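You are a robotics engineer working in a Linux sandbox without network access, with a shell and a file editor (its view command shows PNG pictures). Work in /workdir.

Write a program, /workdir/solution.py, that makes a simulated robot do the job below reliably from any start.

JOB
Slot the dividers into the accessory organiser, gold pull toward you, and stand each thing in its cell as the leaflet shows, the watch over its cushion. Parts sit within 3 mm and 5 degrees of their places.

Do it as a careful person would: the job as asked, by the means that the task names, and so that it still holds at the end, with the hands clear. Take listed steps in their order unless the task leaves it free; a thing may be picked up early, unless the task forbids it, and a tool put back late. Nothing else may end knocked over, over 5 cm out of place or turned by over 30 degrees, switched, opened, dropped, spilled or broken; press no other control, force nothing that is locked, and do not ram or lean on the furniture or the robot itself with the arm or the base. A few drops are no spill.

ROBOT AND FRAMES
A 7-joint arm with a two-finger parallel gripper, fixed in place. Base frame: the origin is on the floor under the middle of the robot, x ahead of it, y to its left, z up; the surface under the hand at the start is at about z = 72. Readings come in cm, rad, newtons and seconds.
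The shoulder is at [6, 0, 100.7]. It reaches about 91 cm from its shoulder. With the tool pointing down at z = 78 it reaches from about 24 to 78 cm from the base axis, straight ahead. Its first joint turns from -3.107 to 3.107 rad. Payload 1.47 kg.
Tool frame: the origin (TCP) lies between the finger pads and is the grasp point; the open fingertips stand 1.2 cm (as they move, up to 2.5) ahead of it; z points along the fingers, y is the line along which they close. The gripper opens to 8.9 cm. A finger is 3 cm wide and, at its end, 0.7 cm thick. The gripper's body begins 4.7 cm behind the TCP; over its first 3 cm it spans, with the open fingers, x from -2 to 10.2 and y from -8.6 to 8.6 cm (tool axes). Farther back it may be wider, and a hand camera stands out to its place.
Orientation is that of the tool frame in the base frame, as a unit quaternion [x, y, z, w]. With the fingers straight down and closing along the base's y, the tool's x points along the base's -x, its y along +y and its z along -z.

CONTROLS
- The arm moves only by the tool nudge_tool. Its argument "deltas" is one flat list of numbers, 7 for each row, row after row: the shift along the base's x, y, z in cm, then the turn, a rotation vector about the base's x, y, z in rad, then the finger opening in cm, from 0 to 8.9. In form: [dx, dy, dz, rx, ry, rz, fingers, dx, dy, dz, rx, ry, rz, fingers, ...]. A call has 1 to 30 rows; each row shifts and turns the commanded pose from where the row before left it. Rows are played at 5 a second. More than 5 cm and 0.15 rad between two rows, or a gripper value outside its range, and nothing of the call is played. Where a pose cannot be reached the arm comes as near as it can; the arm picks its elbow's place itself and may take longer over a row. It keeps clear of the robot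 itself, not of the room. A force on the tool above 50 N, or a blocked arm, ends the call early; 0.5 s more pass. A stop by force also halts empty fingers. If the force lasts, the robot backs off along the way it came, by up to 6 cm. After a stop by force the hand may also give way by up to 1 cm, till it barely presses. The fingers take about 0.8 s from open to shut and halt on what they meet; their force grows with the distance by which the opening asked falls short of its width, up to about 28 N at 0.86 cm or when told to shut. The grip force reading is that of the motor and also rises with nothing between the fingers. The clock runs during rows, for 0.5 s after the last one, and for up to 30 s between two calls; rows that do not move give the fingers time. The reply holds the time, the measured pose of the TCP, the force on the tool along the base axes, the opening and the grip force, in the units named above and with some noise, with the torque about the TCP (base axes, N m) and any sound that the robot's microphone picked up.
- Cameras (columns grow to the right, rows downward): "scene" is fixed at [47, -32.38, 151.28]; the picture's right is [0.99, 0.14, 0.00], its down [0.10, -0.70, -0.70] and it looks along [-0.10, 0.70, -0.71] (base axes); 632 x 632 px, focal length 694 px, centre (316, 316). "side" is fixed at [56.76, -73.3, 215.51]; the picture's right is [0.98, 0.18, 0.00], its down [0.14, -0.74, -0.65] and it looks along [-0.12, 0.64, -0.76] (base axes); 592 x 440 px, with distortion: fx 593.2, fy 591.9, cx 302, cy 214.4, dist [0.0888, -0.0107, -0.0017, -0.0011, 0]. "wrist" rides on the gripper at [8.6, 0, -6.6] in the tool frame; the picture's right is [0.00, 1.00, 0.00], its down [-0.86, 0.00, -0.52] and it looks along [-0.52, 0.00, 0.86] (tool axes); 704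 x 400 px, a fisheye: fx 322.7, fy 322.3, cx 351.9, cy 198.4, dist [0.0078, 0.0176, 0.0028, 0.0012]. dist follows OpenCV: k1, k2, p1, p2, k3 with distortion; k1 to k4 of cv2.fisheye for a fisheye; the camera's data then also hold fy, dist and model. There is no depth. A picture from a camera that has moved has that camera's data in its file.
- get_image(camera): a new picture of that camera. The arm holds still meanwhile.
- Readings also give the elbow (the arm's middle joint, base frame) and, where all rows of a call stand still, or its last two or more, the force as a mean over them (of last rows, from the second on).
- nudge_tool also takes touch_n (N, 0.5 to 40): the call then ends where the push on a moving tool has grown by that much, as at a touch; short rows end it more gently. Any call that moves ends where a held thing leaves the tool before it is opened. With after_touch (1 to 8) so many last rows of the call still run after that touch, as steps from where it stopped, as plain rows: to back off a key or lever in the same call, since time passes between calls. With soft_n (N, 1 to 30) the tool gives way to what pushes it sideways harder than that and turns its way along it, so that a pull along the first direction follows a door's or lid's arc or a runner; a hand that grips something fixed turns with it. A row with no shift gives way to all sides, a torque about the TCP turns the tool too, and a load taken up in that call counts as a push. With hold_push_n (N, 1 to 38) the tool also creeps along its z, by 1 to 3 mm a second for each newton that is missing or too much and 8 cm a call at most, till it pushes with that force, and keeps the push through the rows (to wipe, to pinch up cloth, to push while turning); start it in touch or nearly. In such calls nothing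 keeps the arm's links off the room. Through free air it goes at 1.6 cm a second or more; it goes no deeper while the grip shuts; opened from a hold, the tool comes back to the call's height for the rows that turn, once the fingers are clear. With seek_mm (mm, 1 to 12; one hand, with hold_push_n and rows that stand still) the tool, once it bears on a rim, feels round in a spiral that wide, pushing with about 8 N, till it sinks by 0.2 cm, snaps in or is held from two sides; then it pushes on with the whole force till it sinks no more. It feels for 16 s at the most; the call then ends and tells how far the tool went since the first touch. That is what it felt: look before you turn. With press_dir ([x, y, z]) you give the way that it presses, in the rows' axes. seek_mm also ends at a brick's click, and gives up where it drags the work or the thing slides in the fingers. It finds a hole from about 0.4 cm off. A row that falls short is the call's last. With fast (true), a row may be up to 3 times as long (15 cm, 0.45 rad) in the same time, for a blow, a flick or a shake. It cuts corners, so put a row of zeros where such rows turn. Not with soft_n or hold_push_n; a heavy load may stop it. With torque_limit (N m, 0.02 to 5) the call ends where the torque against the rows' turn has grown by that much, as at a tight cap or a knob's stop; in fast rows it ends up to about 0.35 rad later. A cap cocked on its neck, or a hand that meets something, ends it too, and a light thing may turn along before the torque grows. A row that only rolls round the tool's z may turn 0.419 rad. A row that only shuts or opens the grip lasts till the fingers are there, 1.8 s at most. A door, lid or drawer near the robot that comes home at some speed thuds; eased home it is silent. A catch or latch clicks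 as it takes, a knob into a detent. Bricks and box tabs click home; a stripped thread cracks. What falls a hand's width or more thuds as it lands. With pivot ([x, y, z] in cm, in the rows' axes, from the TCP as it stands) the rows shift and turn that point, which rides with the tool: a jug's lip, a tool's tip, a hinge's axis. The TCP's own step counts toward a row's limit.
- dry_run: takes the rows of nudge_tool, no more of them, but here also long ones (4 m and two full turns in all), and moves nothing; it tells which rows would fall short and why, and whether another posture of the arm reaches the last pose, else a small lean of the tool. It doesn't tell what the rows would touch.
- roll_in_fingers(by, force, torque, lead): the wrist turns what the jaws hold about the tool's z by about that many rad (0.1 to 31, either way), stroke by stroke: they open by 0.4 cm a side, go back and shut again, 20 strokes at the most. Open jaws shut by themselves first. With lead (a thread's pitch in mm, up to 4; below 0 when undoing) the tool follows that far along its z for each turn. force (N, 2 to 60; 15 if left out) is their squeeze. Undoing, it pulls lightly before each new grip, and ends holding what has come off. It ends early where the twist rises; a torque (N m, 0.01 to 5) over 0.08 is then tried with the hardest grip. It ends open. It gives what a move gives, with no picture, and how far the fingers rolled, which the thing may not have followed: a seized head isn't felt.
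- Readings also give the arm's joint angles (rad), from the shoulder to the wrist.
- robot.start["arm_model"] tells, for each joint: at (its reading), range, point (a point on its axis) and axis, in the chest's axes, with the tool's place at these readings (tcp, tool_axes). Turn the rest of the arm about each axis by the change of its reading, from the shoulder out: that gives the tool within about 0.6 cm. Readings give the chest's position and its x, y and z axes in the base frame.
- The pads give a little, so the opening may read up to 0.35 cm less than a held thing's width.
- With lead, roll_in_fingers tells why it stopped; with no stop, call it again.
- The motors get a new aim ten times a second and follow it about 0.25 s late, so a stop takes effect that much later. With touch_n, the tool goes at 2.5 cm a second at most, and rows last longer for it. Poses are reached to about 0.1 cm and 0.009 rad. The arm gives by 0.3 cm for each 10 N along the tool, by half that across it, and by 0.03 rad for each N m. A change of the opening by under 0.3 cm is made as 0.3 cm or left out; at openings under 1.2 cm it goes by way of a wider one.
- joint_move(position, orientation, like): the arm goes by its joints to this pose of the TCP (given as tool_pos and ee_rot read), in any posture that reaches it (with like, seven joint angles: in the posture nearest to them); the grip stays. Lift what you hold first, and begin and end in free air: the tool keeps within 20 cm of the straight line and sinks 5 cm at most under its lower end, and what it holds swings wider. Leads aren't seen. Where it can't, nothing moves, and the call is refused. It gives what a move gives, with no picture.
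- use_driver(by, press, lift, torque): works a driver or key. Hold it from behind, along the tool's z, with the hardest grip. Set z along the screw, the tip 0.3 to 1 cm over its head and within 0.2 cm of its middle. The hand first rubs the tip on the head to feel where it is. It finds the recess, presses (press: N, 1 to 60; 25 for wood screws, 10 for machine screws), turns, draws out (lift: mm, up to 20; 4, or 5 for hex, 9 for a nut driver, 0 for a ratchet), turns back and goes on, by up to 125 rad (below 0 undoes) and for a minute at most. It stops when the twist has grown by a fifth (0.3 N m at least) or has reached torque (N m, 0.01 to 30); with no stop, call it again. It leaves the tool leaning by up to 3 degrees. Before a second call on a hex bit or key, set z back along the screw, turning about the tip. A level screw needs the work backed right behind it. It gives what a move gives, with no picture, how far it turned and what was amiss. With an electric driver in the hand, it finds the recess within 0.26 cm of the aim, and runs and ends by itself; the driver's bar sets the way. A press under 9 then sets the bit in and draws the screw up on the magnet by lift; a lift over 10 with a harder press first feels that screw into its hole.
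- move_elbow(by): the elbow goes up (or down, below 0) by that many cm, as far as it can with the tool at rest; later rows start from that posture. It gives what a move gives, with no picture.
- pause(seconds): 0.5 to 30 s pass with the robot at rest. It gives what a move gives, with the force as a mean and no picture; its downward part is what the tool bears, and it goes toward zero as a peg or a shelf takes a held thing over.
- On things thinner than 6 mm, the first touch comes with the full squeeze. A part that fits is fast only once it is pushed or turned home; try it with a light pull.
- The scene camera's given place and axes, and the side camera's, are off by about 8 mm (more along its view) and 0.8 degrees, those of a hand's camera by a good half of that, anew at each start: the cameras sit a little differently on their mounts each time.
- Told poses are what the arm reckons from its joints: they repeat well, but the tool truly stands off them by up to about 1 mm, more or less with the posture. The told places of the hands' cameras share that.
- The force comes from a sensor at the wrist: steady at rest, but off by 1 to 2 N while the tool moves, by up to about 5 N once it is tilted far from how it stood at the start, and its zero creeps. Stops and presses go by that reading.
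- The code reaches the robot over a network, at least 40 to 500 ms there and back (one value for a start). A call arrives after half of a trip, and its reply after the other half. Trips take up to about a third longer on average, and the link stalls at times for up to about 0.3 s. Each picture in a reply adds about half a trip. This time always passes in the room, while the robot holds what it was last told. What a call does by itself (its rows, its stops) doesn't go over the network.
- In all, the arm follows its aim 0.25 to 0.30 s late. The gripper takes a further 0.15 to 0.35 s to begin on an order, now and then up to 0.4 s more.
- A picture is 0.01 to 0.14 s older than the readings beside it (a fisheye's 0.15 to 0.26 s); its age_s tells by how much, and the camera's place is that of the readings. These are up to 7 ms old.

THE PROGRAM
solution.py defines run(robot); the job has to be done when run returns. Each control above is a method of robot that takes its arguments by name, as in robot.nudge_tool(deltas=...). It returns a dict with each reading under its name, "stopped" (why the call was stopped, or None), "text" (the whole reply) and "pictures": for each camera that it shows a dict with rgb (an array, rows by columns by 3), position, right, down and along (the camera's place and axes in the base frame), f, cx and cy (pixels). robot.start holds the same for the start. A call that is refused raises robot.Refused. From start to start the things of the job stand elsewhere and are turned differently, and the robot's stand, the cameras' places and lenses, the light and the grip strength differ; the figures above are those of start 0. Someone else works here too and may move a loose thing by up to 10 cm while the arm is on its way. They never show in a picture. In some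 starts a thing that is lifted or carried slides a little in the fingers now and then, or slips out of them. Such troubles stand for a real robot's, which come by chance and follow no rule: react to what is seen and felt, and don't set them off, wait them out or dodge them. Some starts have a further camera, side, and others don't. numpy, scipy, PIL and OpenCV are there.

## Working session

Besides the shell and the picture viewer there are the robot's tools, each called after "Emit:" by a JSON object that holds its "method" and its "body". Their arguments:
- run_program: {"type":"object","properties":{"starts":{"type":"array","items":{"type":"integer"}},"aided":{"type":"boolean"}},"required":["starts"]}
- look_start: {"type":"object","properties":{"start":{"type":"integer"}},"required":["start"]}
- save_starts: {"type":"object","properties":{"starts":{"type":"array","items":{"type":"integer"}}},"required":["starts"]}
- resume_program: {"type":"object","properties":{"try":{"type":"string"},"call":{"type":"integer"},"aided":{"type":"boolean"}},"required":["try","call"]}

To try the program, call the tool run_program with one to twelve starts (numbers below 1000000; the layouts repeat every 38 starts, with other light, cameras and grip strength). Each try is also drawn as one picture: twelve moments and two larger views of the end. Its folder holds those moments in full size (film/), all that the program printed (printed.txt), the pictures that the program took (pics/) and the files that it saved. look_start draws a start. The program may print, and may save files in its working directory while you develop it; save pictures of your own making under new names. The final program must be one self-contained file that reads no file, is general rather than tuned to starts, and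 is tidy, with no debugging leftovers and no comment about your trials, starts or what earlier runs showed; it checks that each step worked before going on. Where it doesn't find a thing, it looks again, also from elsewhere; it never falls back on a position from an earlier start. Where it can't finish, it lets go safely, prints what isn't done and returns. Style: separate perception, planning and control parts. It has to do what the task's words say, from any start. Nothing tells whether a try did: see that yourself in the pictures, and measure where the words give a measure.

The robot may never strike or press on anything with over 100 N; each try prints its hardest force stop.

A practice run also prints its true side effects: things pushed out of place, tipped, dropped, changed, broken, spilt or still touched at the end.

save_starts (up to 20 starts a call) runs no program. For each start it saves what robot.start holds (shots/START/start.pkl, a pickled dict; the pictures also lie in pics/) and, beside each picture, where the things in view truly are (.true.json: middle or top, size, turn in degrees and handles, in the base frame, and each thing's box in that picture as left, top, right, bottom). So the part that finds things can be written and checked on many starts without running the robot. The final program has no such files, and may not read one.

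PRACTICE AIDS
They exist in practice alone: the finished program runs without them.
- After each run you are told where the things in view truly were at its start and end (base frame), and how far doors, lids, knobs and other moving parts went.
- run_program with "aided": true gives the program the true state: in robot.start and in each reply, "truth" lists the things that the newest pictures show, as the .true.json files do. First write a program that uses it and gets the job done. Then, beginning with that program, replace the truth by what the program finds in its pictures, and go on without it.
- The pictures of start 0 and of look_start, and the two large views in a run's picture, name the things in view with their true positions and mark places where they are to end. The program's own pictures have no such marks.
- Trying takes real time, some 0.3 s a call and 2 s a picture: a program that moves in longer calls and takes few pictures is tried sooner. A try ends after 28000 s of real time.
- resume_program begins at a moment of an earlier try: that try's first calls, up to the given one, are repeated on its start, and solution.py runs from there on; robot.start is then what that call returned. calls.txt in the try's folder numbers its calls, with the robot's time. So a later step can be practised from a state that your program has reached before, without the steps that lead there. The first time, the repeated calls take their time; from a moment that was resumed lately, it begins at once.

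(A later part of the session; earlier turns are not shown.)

View /workdir/tmp/ends.png

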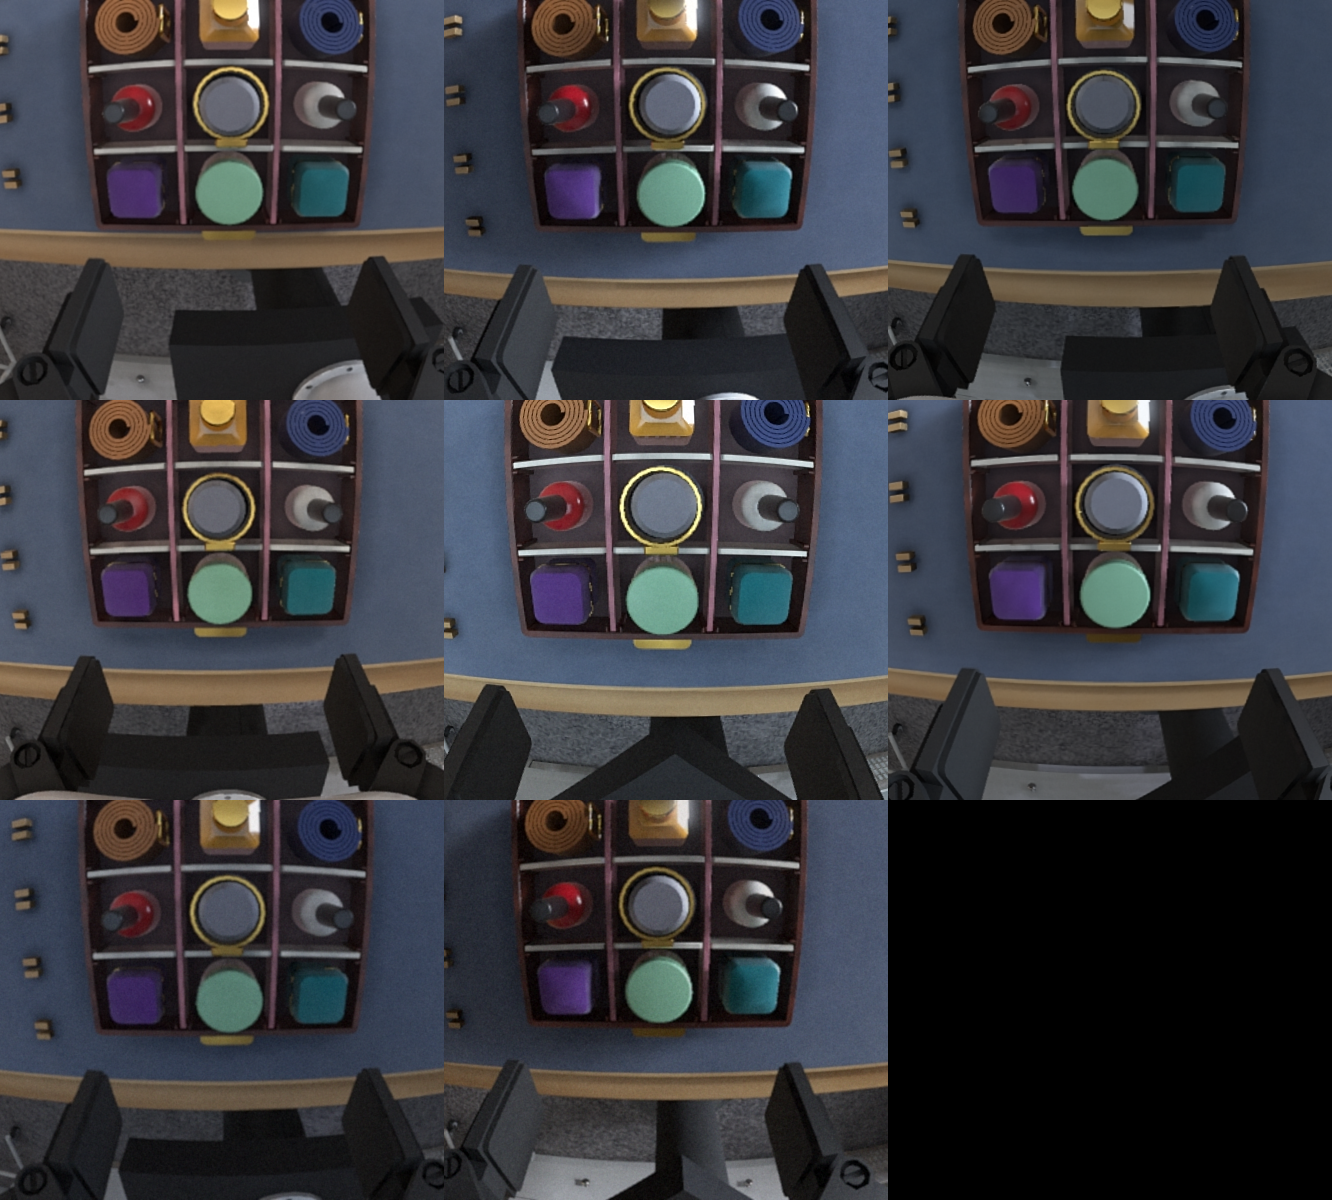

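View /workdir/runs/029_start163/film.png

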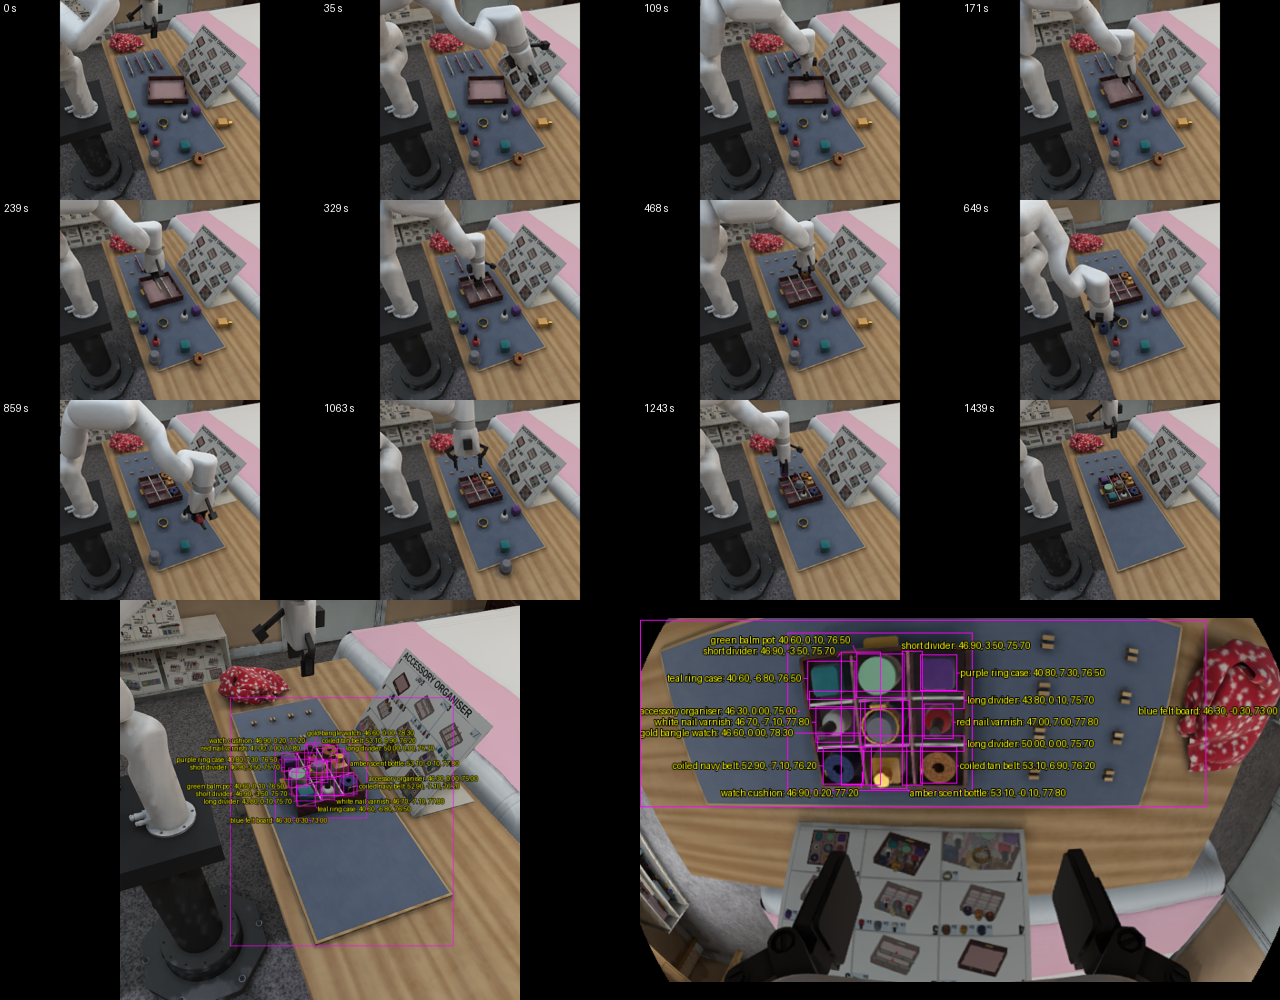

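Emit:
{"method": "run_program", "body": {"starts": [173,175,180,181,182,184,186,188]}}

```text
start 173: the program ran to its end; ended at 1016 s after 562 calls; force stops 0; side effects: none; picture: runs/030_start173/film.png
truly, at the start (base frame, cm): accessory organiser middle [30.0, 37.5, 75.0], turned -46.0 degrees; long divider middle [8.7, 56.1, 74.4], turned -46.0 degrees; short divider middle [13.3, 60.7, 74.4], turned -46.0 degrees; long divider middle [17.9, 65.2, 74.4], turned -46.0 degrees; short divider middle [22.6, 69.8, 74.4], turned -46.0 degrees; coiled tan belt middle [62.3, 9.9, 74.9], turned -32.0 degrees; amber scent bottle middle [59.2, 39.4, 76.5], turned -2.0 degrees; coiled navy belt middle [37.9, 22.6, 74.9], turned 117.0 degrees; red nail varnish middle [44.6, 30.4, 76.5], turned -67.0 degrees; watch cushion middle [64.4, 27.4, 75.9], turned 129.0 degrees; white nail varnish middle [56.4, 24.8, 76.5], turned -10.0 degrees; purple ring case middle [57.5, 15.5, 75.2], turned 43.0 degrees; green balm pot middle [55.3, 5.4, 75.2], turned 93.0 degrees; teal ring case middle [73.1, 42.1, 74.3], turned 125.0 degrees; gold bangle watch middle [47.5, 19.5, 73.8], turned -176.0 degrees; blue felt board middle [35.4, 43.1, 73.0], turned -46.0 degrees
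truly, at the end (base frame, cm): accessory organiser middle [30.0, 37.4, 75.0], turned -46.0 degrees; long divider middle [32.6, 40.0, 75.7], turned -46.0 degrees; short divider middle [32.8, 35.3, 75.7], turned -136.0 degrees; long divider middle [28.2, 35.6, 75.7], turned -46.0 degrees; short divider middle [28.0, 40.3, 75.7], turned 44.0 degrees; coiled tan belt middle [30.0, 47.1, 76.2], turned -45.0 degrees; amber scent bottle middle [34.8, 42.1, 77.8], turned 134.0 degrees; coiled navy belt middle [39.8, 37.0, 76.2], turned -45.0 degrees; red nail varnish middle [25.5, 42.9, 77.8], turned -67.0 degrees; watch cushion middle [30.4, 37.9, 77.2], turned 145.0 degrees; white nail varnish middle [35.1, 32.8, 77.8], turned 1.0 degrees; purple ring case middle [21.2, 38.4, 76.5], turned 44.0 degrees; green balm pot middle [25.9, 33.5, 76.5], turned 170.0 degrees; teal ring case middle [30.9, 28.5, 76.5], turned -136.0 degrees; gold bangle watch middle [30.2, 37.7, 78.3], turned -46.0 degrees; blue felt board middle [35.4, 43.1, 73.0], turned -46.0 degrees
tan belt: it slipped out of the fingers
balm pot: it slipped out of the fingers
Everything is in its place.

start 175: the program ran to its end; ended at 1207 s after 562 calls; force stops 0; side effects: none; picture: runs/030_start175/film.png
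truly, at the start (base frame, cm): accessory organiser middle [39.7, 41.8, 75.0], turned 60.0 degrees; long divider middle [15.9, 55.5, 74.4], turned -45.0 degrees; short divider middle [20.5, 60.1, 74.4], turned -45.0 degrees; long divider middle [25.1, 64.7, 74.4], turned -45.0 degrees; short divider middle [29.7, 69.3, 74.4], turned -45.0 degrees; coiled tan belt middle [76.3, 15.1, 74.9], turned 41.0 degrees; amber scent bottle middle [62.3, 14.1, 76.5], turned 148.0 degrees; coiled navy belt middle [73.3, 4.0, 74.0], turned -78.0 degrees; red nail varnish middle [72.7, 21.1, 76.5], turned 110.0 degrees; watch cushion middle [58.2, 5.2, 75.9], turned 19.0 degrees; white nail varnish middle [53.7, 13.4, 76.5], turned 168.0 degrees; purple ring case middle [53.0, 24.4, 75.2], turned 89.0 degrees; green balm pot middle [58.5, 36.7, 75.2], turned 143.0 degrees; teal ring case middle [82.4, 29.7, 74.3], turned 49.0 degrees; gold bangle watch middle [82.9, 37.7, 72.9], turned 74.0 degrees; blue felt board middle [42.8, 42.8, 73.0], turned -45.0 degrees
truly, at the end (base frame, cm): accessory organiser middle [41.6, 44.2, 75.0], turned -45.0 degrees; long divider middle [39.8, 42.4, 75.7], turned 135.0 degrees; short divider middle [44.5, 42.2, 75.7], turned -135.0 degrees; long divider middle [44.2, 46.8, 75.7], turned 135.0 degrees; short divider middle [39.5, 47.1, 75.7], turned -135.0 degrees; coiled tan belt middle [41.4, 54.0, 76.2], turned -45.0 degrees; amber scent bottle middle [46.5, 49.0, 77.8], turned 45.0 degrees; coiled navy belt middle [51.3, 44.2, 76.2], turned -42.0 degrees; red nail varnish middle [36.9, 49.5, 77.8], turned 141.0 degrees; watch cushion middle [42.1, 44.5, 77.2], turned 64.0 degrees; white nail varnish middle [46.9, 39.7, 77.8], turned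 -161.0 degrees; purple ring case middle [32.7, 45.2, 76.5], turned 135.0 degrees; green balm pot middle [37.7, 40.3, 76.5], turned 159.0 degrees; teal ring case middle [42.7, 35.2, 76.5], turned -45.0 degrees; gold bangle watch middle [41.9, 44.4, 78.3], turned -45.0 degrees; blue felt board middle [42.7, 42.8, 73.0], turned -45.0 degrees
scent bottle: it has moved
Everything is in its place.

start 180: the program ran to its end; ended at 978 s after 512 calls; force stops 0; side effects: none; picture: runs/030_start180/film.png
truly, at the start (base frame, cm): accessory organiser middle [32.6, 58.6, 75.0], turned -51.0 degrees; long divider middle [4.0, 65.4, 74.4], turned -45.0 degrees; short divider middle [8.6, 69.9, 74.4], turned -45.0 degrees; long divider middle [13.3, 74.5, 74.4], turned -45.0 degrees; short divider middle [17.9, 79.1, 74.4], turned -45.0 degrees; coiled tan belt middle [68.7, 33.1, 74.9], turned -73.0 degrees; amber scent bottle middle [46.9, 14.8, 76.5], turned -13.0 degrees; coiled navy belt middle [35.4, 34.7, 74.9], turned 124.0 degrees; red nail varnish middle [48.6, 49.5, 76.5], turned 17.0 degrees; watch cushion middle [57.5, 25.6, 75.9], turned 87.0 degrees; white nail varnish middle [42.7, 43.3, 76.5], turned 76.0 degrees; purple ring case middle [60.2, 10.0, 74.3], turned 93.0 degrees; green balm pot middle [48.8, 29.1, 75.2], turned 136.0 degrees; teal ring case middle [63.3, 46.8, 74.7], turned -116.0 degrees; gold bangle watch middle [49.6, 39.3, 73.8], turned -6.0 degrees; blue felt board middle [30.8, 52.5, 73.0], turned -45.0 degrees
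truly, at the end (base frame, cm): accessory organiser middle [29.8, 54.1, 75.0], turned -45.0 degrees; long divider middle [32.5, 56.7, 75.7], turned 135.0 degrees; short divider middle [27.9, 57.1, 75.7], turned -135.0 degrees; long divider middle [28.1, 52.4, 75.7], turned 135.0 degrees; short divider middle [32.7, 52.1, 75.7], turned -135.0 degrees; coiled tan belt middle [29.7, 63.9, 76.2], turned -45.0 degrees; amber scent bottle middle [34.7, 59.0, 77.8], turned -45.0 degrees; coiled navy belt middle [39.6, 54.1, 76.2], turned -44.0 degrees; red nail varnish middle [25.3, 59.6, 77.8], turned 17.0 degrees; watch cushion middle [30.3, 54.5, 77.2], turned 102.0 degrees; white nail varnish middle [35.2, 49.7, 77.8], turned 75.0 degrees; purple ring case middle [21.0, 55.0, 76.5], turned 135.0 degrees; green balm pot middle [25.8, 50.1, 76.5], turned 106.0 degrees; teal ring case middle [30.9, 45.2, 76.5], turned 45.0 degrees; gold bangle watch middle [30.3, 54.5, 78.3], turned -46.0 degrees; blue felt board middle [30.9, 52.5, 73.0], turned -45.0 degrees
Everything is in its place.

start 181: the program ran to its end; ended at 1082 s after 494 calls; force stops 0; side effects: none; picture: runs/030_start181/film.png
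truly, at the start (base frame, cm): accessory organiser middle [42.1, -0.7, 75.0], turned -69.0 degrees; long divider middle [35.5, 28.0, 74.4], turned -90.0 degrees; short divider middle [42.0, 28.0, 74.4], turned -90.0 degrees; long divider middle [48.5, 28.0, 74.4], turned -90.0 degrees; short divider middle [55.0, 28.0, 74.4], turned -90.0 degrees; coiled tan belt middle [47.2, -40.0, 74.9], turned -30.0 degrees; amber scent bottle middle [66.3, -19.2, 75.2], turned -69.0 degrees; coiled navy belt middle [32.9, -50.6, 74.0], turned -62.0 degrees; red nail varnish middle [50.1, -22.7, 76.5], turned -113.0 degrees; watch cushion middle [56.6, -31.3, 75.9], turned -67.0 degrees; white nail varnish middle [35.5, -38.4, 76.5], turned -14.0 degrees; purple ring case middle [45.8, -31.2, 75.2], turned 167.0 degrees; green balm pot middle [56.1, -39.7, 75.2], turned -108.0 degrees; teal ring case middle [68.9, -32.2, 74.3], turned 75.0 degrees; gold bangle watch middle [27.6, -29.5, 73.5], turned 78.0 degrees; blue felt board middle [45.5, 0.0, 73.0], turned -90.0 degrees
truly, at the end (base frame, cm): accessory organiser middle [45.7, 0.0, 75.0], turned -90.0 degrees; long divider middle [41.4, 12.4, 74.4], turned 173.0 degrees; short divider middle [42.0, 28.0, 74.4], turned -90.0 degrees; long divider middle [49.4, -0.1, 75.7], turned 90.0 degrees; short divider middle [55.0, 28.0, 74.4], turned -90.0 degrees; coiled tan belt middle [47.2, -40.0, 74.9], turned -30.0 degrees; amber scent bottle middle [66.3, -19.2, 75.2], turned -69.0 degrees; coiled navy belt middle [32.9, -50.6, 74.0], turned -62.0 degrees; red nail varnish middle [50.1, -22.7, 76.5], turned -113.0 degrees; watch cushion middle [56.6, -31.3, 75.9], turned -67.0 degrees; white nail varnish middle [35.5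, -38.4, 76.5], turned -14.0 degrees; purple ring case middle [45.8, -31.2, 75.2], turned 167.0 degrees; green balm pot middle [56.1, -39.7, 75.2], turned -108.0 degrees; teal ring case middle [68.9, -32.2, 74.3], turned 75.0 degrees; gold bangle watch middle [27.6, -29.5, 73.5], turned 78.0 degrees; blue felt board middle [45.5, 0.0, 73.0], turned -90.0 degrees
long divider: it slipped out of the fingers
long divider: it slipped out of the fingers
long divider: there is no way to move it
long divider: there is no way to move it
long divider: there is no way to move it
long divider: there is no way to move it
long divider: there is no way to move it
long divider: there is no way to move it
Not in place: long divider, short divider, short divider, tan belt, scent bottle, navy belt, red varnish, watch cushion, white varnish, purple ring case, balm pot, teal ring case, watch

start 182: the program ran to its end; ended at 914 s after 473 calls; force stops 0; side effects: none; picture: runs/030_start182/film.png
truly, at the start (base frame, cm): accessory organiser middle [28.2, 45.1, 75.0], turned 51.0 degrees; long divider middle [5.3, 59.0, 74.4], turned -45.0 degrees; short divider middle [9.9, 63.6, 74.4], turned -45.0 degrees; long divider middle [14.5, 68.2, 74.4], turned -45.0 degrees; short divider middle [19.1, 72.8, 74.4], turned -45.0 degrees; coiled tan belt middle [51.2, 23.1, 74.9], turned 128.0 degrees; amber scent bottle middle [57.3, 31.8, 76.5], turned -147.0 degrees; coiled navy belt middle [42.9, 27.1, 74.9], turned -62.0 degrees; red nail varnish middle [51.0, 10.0, 76.5], turned 103.0 degrees; watch cushion middle [49.7, 35.4, 75.9], turned -9.0 degrees; white nail varnish middle [67.6, 44.9, 75.6], turned 74.0 degrees; purple ring case middle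 [57.5, 0.0, 74.3], turned 148.0 degrees; green balm pot middle [64.3, 24.3, 75.2], turned 94.0 degrees; teal ring case middle [65.1, 13.0, 74.7], turned -176.0 degrees; gold bangle watch middle [44.7, 16.8, 73.8], turned -45.0 degrees; blue felt board middle [32.2, 46.3, 73.0], turned -45.0 degrees
truly, at the end (base frame, cm): accessory organiser middle [32.4, 46.4, 75.0], turned -45.0 degrees; long divider middle [30.6, 44.7, 75.7], turned -45.0 degrees; short divider middle [35.3, 44.4, 75.7], turned -135.0 degrees; long divider middle [35.0, 49.1, 75.7], turned -45.0 degrees; short divider middle [30.3, 49.4, 75.7], turned -135.0 degrees; coiled tan belt middle [32.2, 56.1, 76.2], turned -45.0 degrees; amber scent bottle middle [37.1, 51.4, 77.8], turned -45.0 degrees; coiled navy belt middle [42.1, 46.4, 76.2], turned -44.0 degrees; red nail varnish middle [27.9, 52.0, 77.8], turned 129.0 degrees; watch cushion middle [32.8, 46.8, 77.2], turned -10.0 degrees; white nail varnish middle [37.7, 42.0, 77.8], turned 89.0 degrees; purple ring case middle [23.4, 47.5, 76.5], turned -135.0 degrees; green balm pot middle [28.4, 42.5, 76.5], turned 109.0 degrees; teal ring case middle [33.5, 37.7, 76.5], turned -45.0 degrees; gold bangle watch middle [32.6, 46.8, 78.3], turned -45.0 degrees; blue felt board middle [32.1, 46.3, 73.0], turned -45.0 degrees
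Everything is in its place.

start 184: the program ran to its end; ended at 1318 s after 565 calls; force stops 0; side effects: none; picture: runs/030_start184/film.png
truly, at the start (base frame, cm): accessory organiser middle [30.1, 47.6, 75.0], turned 57.0 degrees; long divider middle [5.7, 57.8, 74.4], turned -45.0 degrees; short divider middle [10.3, 62.4, 74.4], turned -45.0 degrees; long divider middle [14.9, 67.0, 74.4], turned -45.0 degrees; short divider middle [19.5, 71.6, 74.4], turned -45.0 degrees; coiled tan belt middle [62.7, 36.1, 74.9], turned 35.0 degrees; amber scent bottle middle [50.3, 19.8, 76.5], turned -95.0 degrees; coiled navy belt middle [63.1, 23.8, 74.9], turned -65.0 degrees; red nail varnish middle [62.4, 4.8, 73.5], turned 17.0 degrees; watch cushion middle [50.7, 3.4, 75.9], turned 70.0 degrees; white nail varnish middle [43.3, 30.3, 76.5], turned -115.0 degrees; purple ring case middle [56.3, 46.9, 74.8], turned -61.0 degrees; green balm pot middle [66.2, 13.7, 74.7], turned 30.0 degrees; teal ring case middle [38.7, 21.6, 75.2], turned 9.0 degrees; gold bangle watch middle [45.0, 15.4, 73.8], turned -45.0 degrees; blue felt board middle [32.5, 45.0, 73.0], turned -45.0 degrees
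truly, at the end (base frame, cm): accessory organiser middle [32.9, 45.4, 75.0], turned -46.0 degrees; long divider middle [35.6, 48.1, 75.7], turned -46.0 degrees; short divider middle [35.8, 43.4, 75.7], turned -136.0 degrees; long divider middle [31.2, 43.7, 75.7], turned -46.0 degrees; short divider middle [30.9, 48.4, 75.7], turned -136.0 degrees; coiled tan belt middle [33.0, 55.3, 76.2], turned -45.0 degrees; amber scent bottle middle [37.8, 50.2, 77.8], turned 44.0 degrees; coiled navy belt middle [42.7, 45.1, 76.2], turned -46.0 degrees; red nail varnish middle [28.5, 50.8, 77.8], turned 127.0 degrees; watch cushion middle [33.4, 45.8, 77.2], turned 115.0 degrees; white nail varnish middle [38.2, 41.0, 77.8], turned -116.0 degrees; purple ring case middle [24.0, 46.6, 76.5], turned 44.0 degrees; green balm pot middle [29.0, 41.6, 76.5], turned 59.0 degrees; teal ring case middle [33.9, 36.6, 76.5], turned 133.0 degrees; gold bangle watch middle [33.2, 45.8, 78.3], turned -46.0 degrees; blue felt board middle [32.5, 45.0, 73.0], turned -45.0 degrees
Everything is in its place.

start 186: the program ran to its end; ended at 997 s after 530 calls; force stops 0; side effects: none; picture: runs/030_start186/film.png
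truly, at the start (base frame, cm): accessory organiser middle [32.6, 47.6, 75.0], turned 65.0 degrees; long divider middle [1.7, 55.5, 74.4], turned -45.0 degrees; short divider middle [6.3, 60.1, 74.4], turned -45.0 degrees; long divider middle [10.9, 64.7, 74.4], turned -45.0 degrees; short divider middle [15.5, 69.3, 74.4], turned -45.0 degrees; coiled tan belt middle [66.6, 41.7, 74.0], turned -28.0 degrees; amber scent bottle middle [51.0, 25.3, 76.5], turned 165.0 degrees; coiled navy belt middle [30.0, 19.7, 74.9], turned 115.0 degrees; red nail varnish middle [59.6, 18.8, 76.5], turned 110.0 degrees; watch cushion middle [66.6, 24.8, 75.9], turned -68.0 degrees; white nail varnish middle [61.5, 4.4, 73.5], turned 54.0 degrees; purple ring case middle [51.4, 35.9, 75.2], turned 45.0 degrees; green balm pot middle [43.0, 27.0, 75.2], turned -148.0 degrees; teal ring case middle [42.5, 2.1, 74.7], turned 152.0 degrees; gold bangle watch middle [37.5, 12.8, 73.8], turned -128.0 degrees; blue felt board middle [28.6, 42.8, 73.0], turned -45.0 degrees
truly, at the end (base frame, cm): accessory organiser middle [29.1, 43.0, 75.0], turned -45.0 degrees; long divider middle [31.7, 45.7, 75.7], turned 135.0 degrees; short divider middle [32.1, 40.9, 75.7], turned -135.0 degrees; long divider middle [27.3, 41.2, 75.7], turned 135.0 degrees; short divider middle [27.1, 45.9, 75.7], turned -135.0 degrees; coiled tan belt middle [28.9, 52.7, 76.2], turned -44.0 degrees; amber scent bottle middle [33.9, 47.8, 77.8], turned 135.0 degrees; coiled navy belt middle [39.0, 42.9, 76.2], turned -44.0 degrees; red nail varnish middle [24.5, 48.4, 77.8], turned 140.0 degrees; watch cushion middle [29.6, 43.3, 77.2], turned -52.0 degrees; white nail varnish middle [34.4, 38.7, 77.8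], turned 164.0 degrees; purple ring case middle [20.3, 43.9, 76.5], turned 45.0 degrees; green balm pot middle [25.2, 38.9, 76.5], turned -132.0 degrees; teal ring case middle [30.2, 34.1, 76.5], turned 136.0 degrees; gold bangle watch middle [29.4, 43.2, 78.3], turned -43.0 degrees; blue felt board middle [28.6, 42.8, 73.0], turned -45.0 degrees
watch cushion: it has moved
Everything is in its place.

start 188: the program ran to its end; ended at 1292 s after 636 calls; force stops 0; side effects: none; picture: runs/030_start188/film.png
truly, at the start (base frame, cm): accessory organiser middle [25.3, 53.6, 75.0], turned -45.0 degrees; long divider middle [-1.8, 66.1, 74.4], turned -45.0 degrees; short divider middle [2.8, 70.7, 74.4], turned -45.0 degrees; long divider middle [7.4, 75.3, 74.4], turned -45.0 degrees; short divider middle [12.0, 79.9, 74.4], turned -45.0 degrees; coiled tan belt middle [51.4, 19.0, 74.9], turned 50.0 degrees; amber scent bottle middle [37.5, 34.5, 76.5], turned -91.0 degrees; coiled navy belt middle [22.7, 30.7, 74.6], turned 10.0 degrees; red nail varnish middle [29.0, 36.7, 76.5], turned 171.0 degrees; watch cushion middle [58.5, 33.1, 75.9], turned -131.0 degrees; white nail varnish middle [56.7, 53.1, 75.6], turned 36.0 degrees; purple ring case middle [56.4, 12.7, 74.3], turned 36.0 degrees; green balm pot middle [41.6, 14.4, 75.2], turned -17.0 degrees; teal ring case middle [40.1, 48.0, 75.2], turned 135.0 degrees; gold bangle watch middle [35.4, 21.4, 73.8], turned 126.0 degrees; blue felt board middle [25.1, 53.4, 73.0], turned -45.0 degrees
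truly, at the end (base frame, cm): accessory organiser middle [25.1, 53.5, 75.0], turned -45.0 degrees; long divider middle [27.7, 56.2, 75.7], turned 135.0 degrees; short divider middle [28.0, 51.5, 75.7], turned -135.0 degrees; long divider middle [23.3, 51.8, 75.7], turned 135.0 degrees; short divider middle [23.1, 56.5, 75.7], turned -135.0 degrees; coiled tan belt middle [25.0, 63.2, 76.2], turned -44.0 degrees; amber scent bottle middle [30.0, 58.4, 77.8], turned -45.0 degrees; coiled navy belt middle [34.9, 53.5, 76.2], turned -45.0 degrees; red nail varnish middle [20.6, 59.0, 77.8], turned 126.0 degrees; watch cushion middle [25.6, 54.1, 77.2], turned -116.0 degrees; white nail varnish middle [30.6, 49.0, 77.8], turned 36.0 degrees; purple ring case middle [16.1, 54.5, 76.5], turned 45.0 degrees; green balm pot middle [21.2, 49.6, 76.5], turned 13.0 degrees; teal ring case middle [26.1, 44.7, 76.5], turned 134.0 degrees; gold bangle watch middle [25.4, 53.8, 78.3], turned -45.0 degrees; blue felt board middle [25.1, 53.4, 73.0], turned -45.0 degrees
long divider: it does not go into its slots
Everything is in its place.
```

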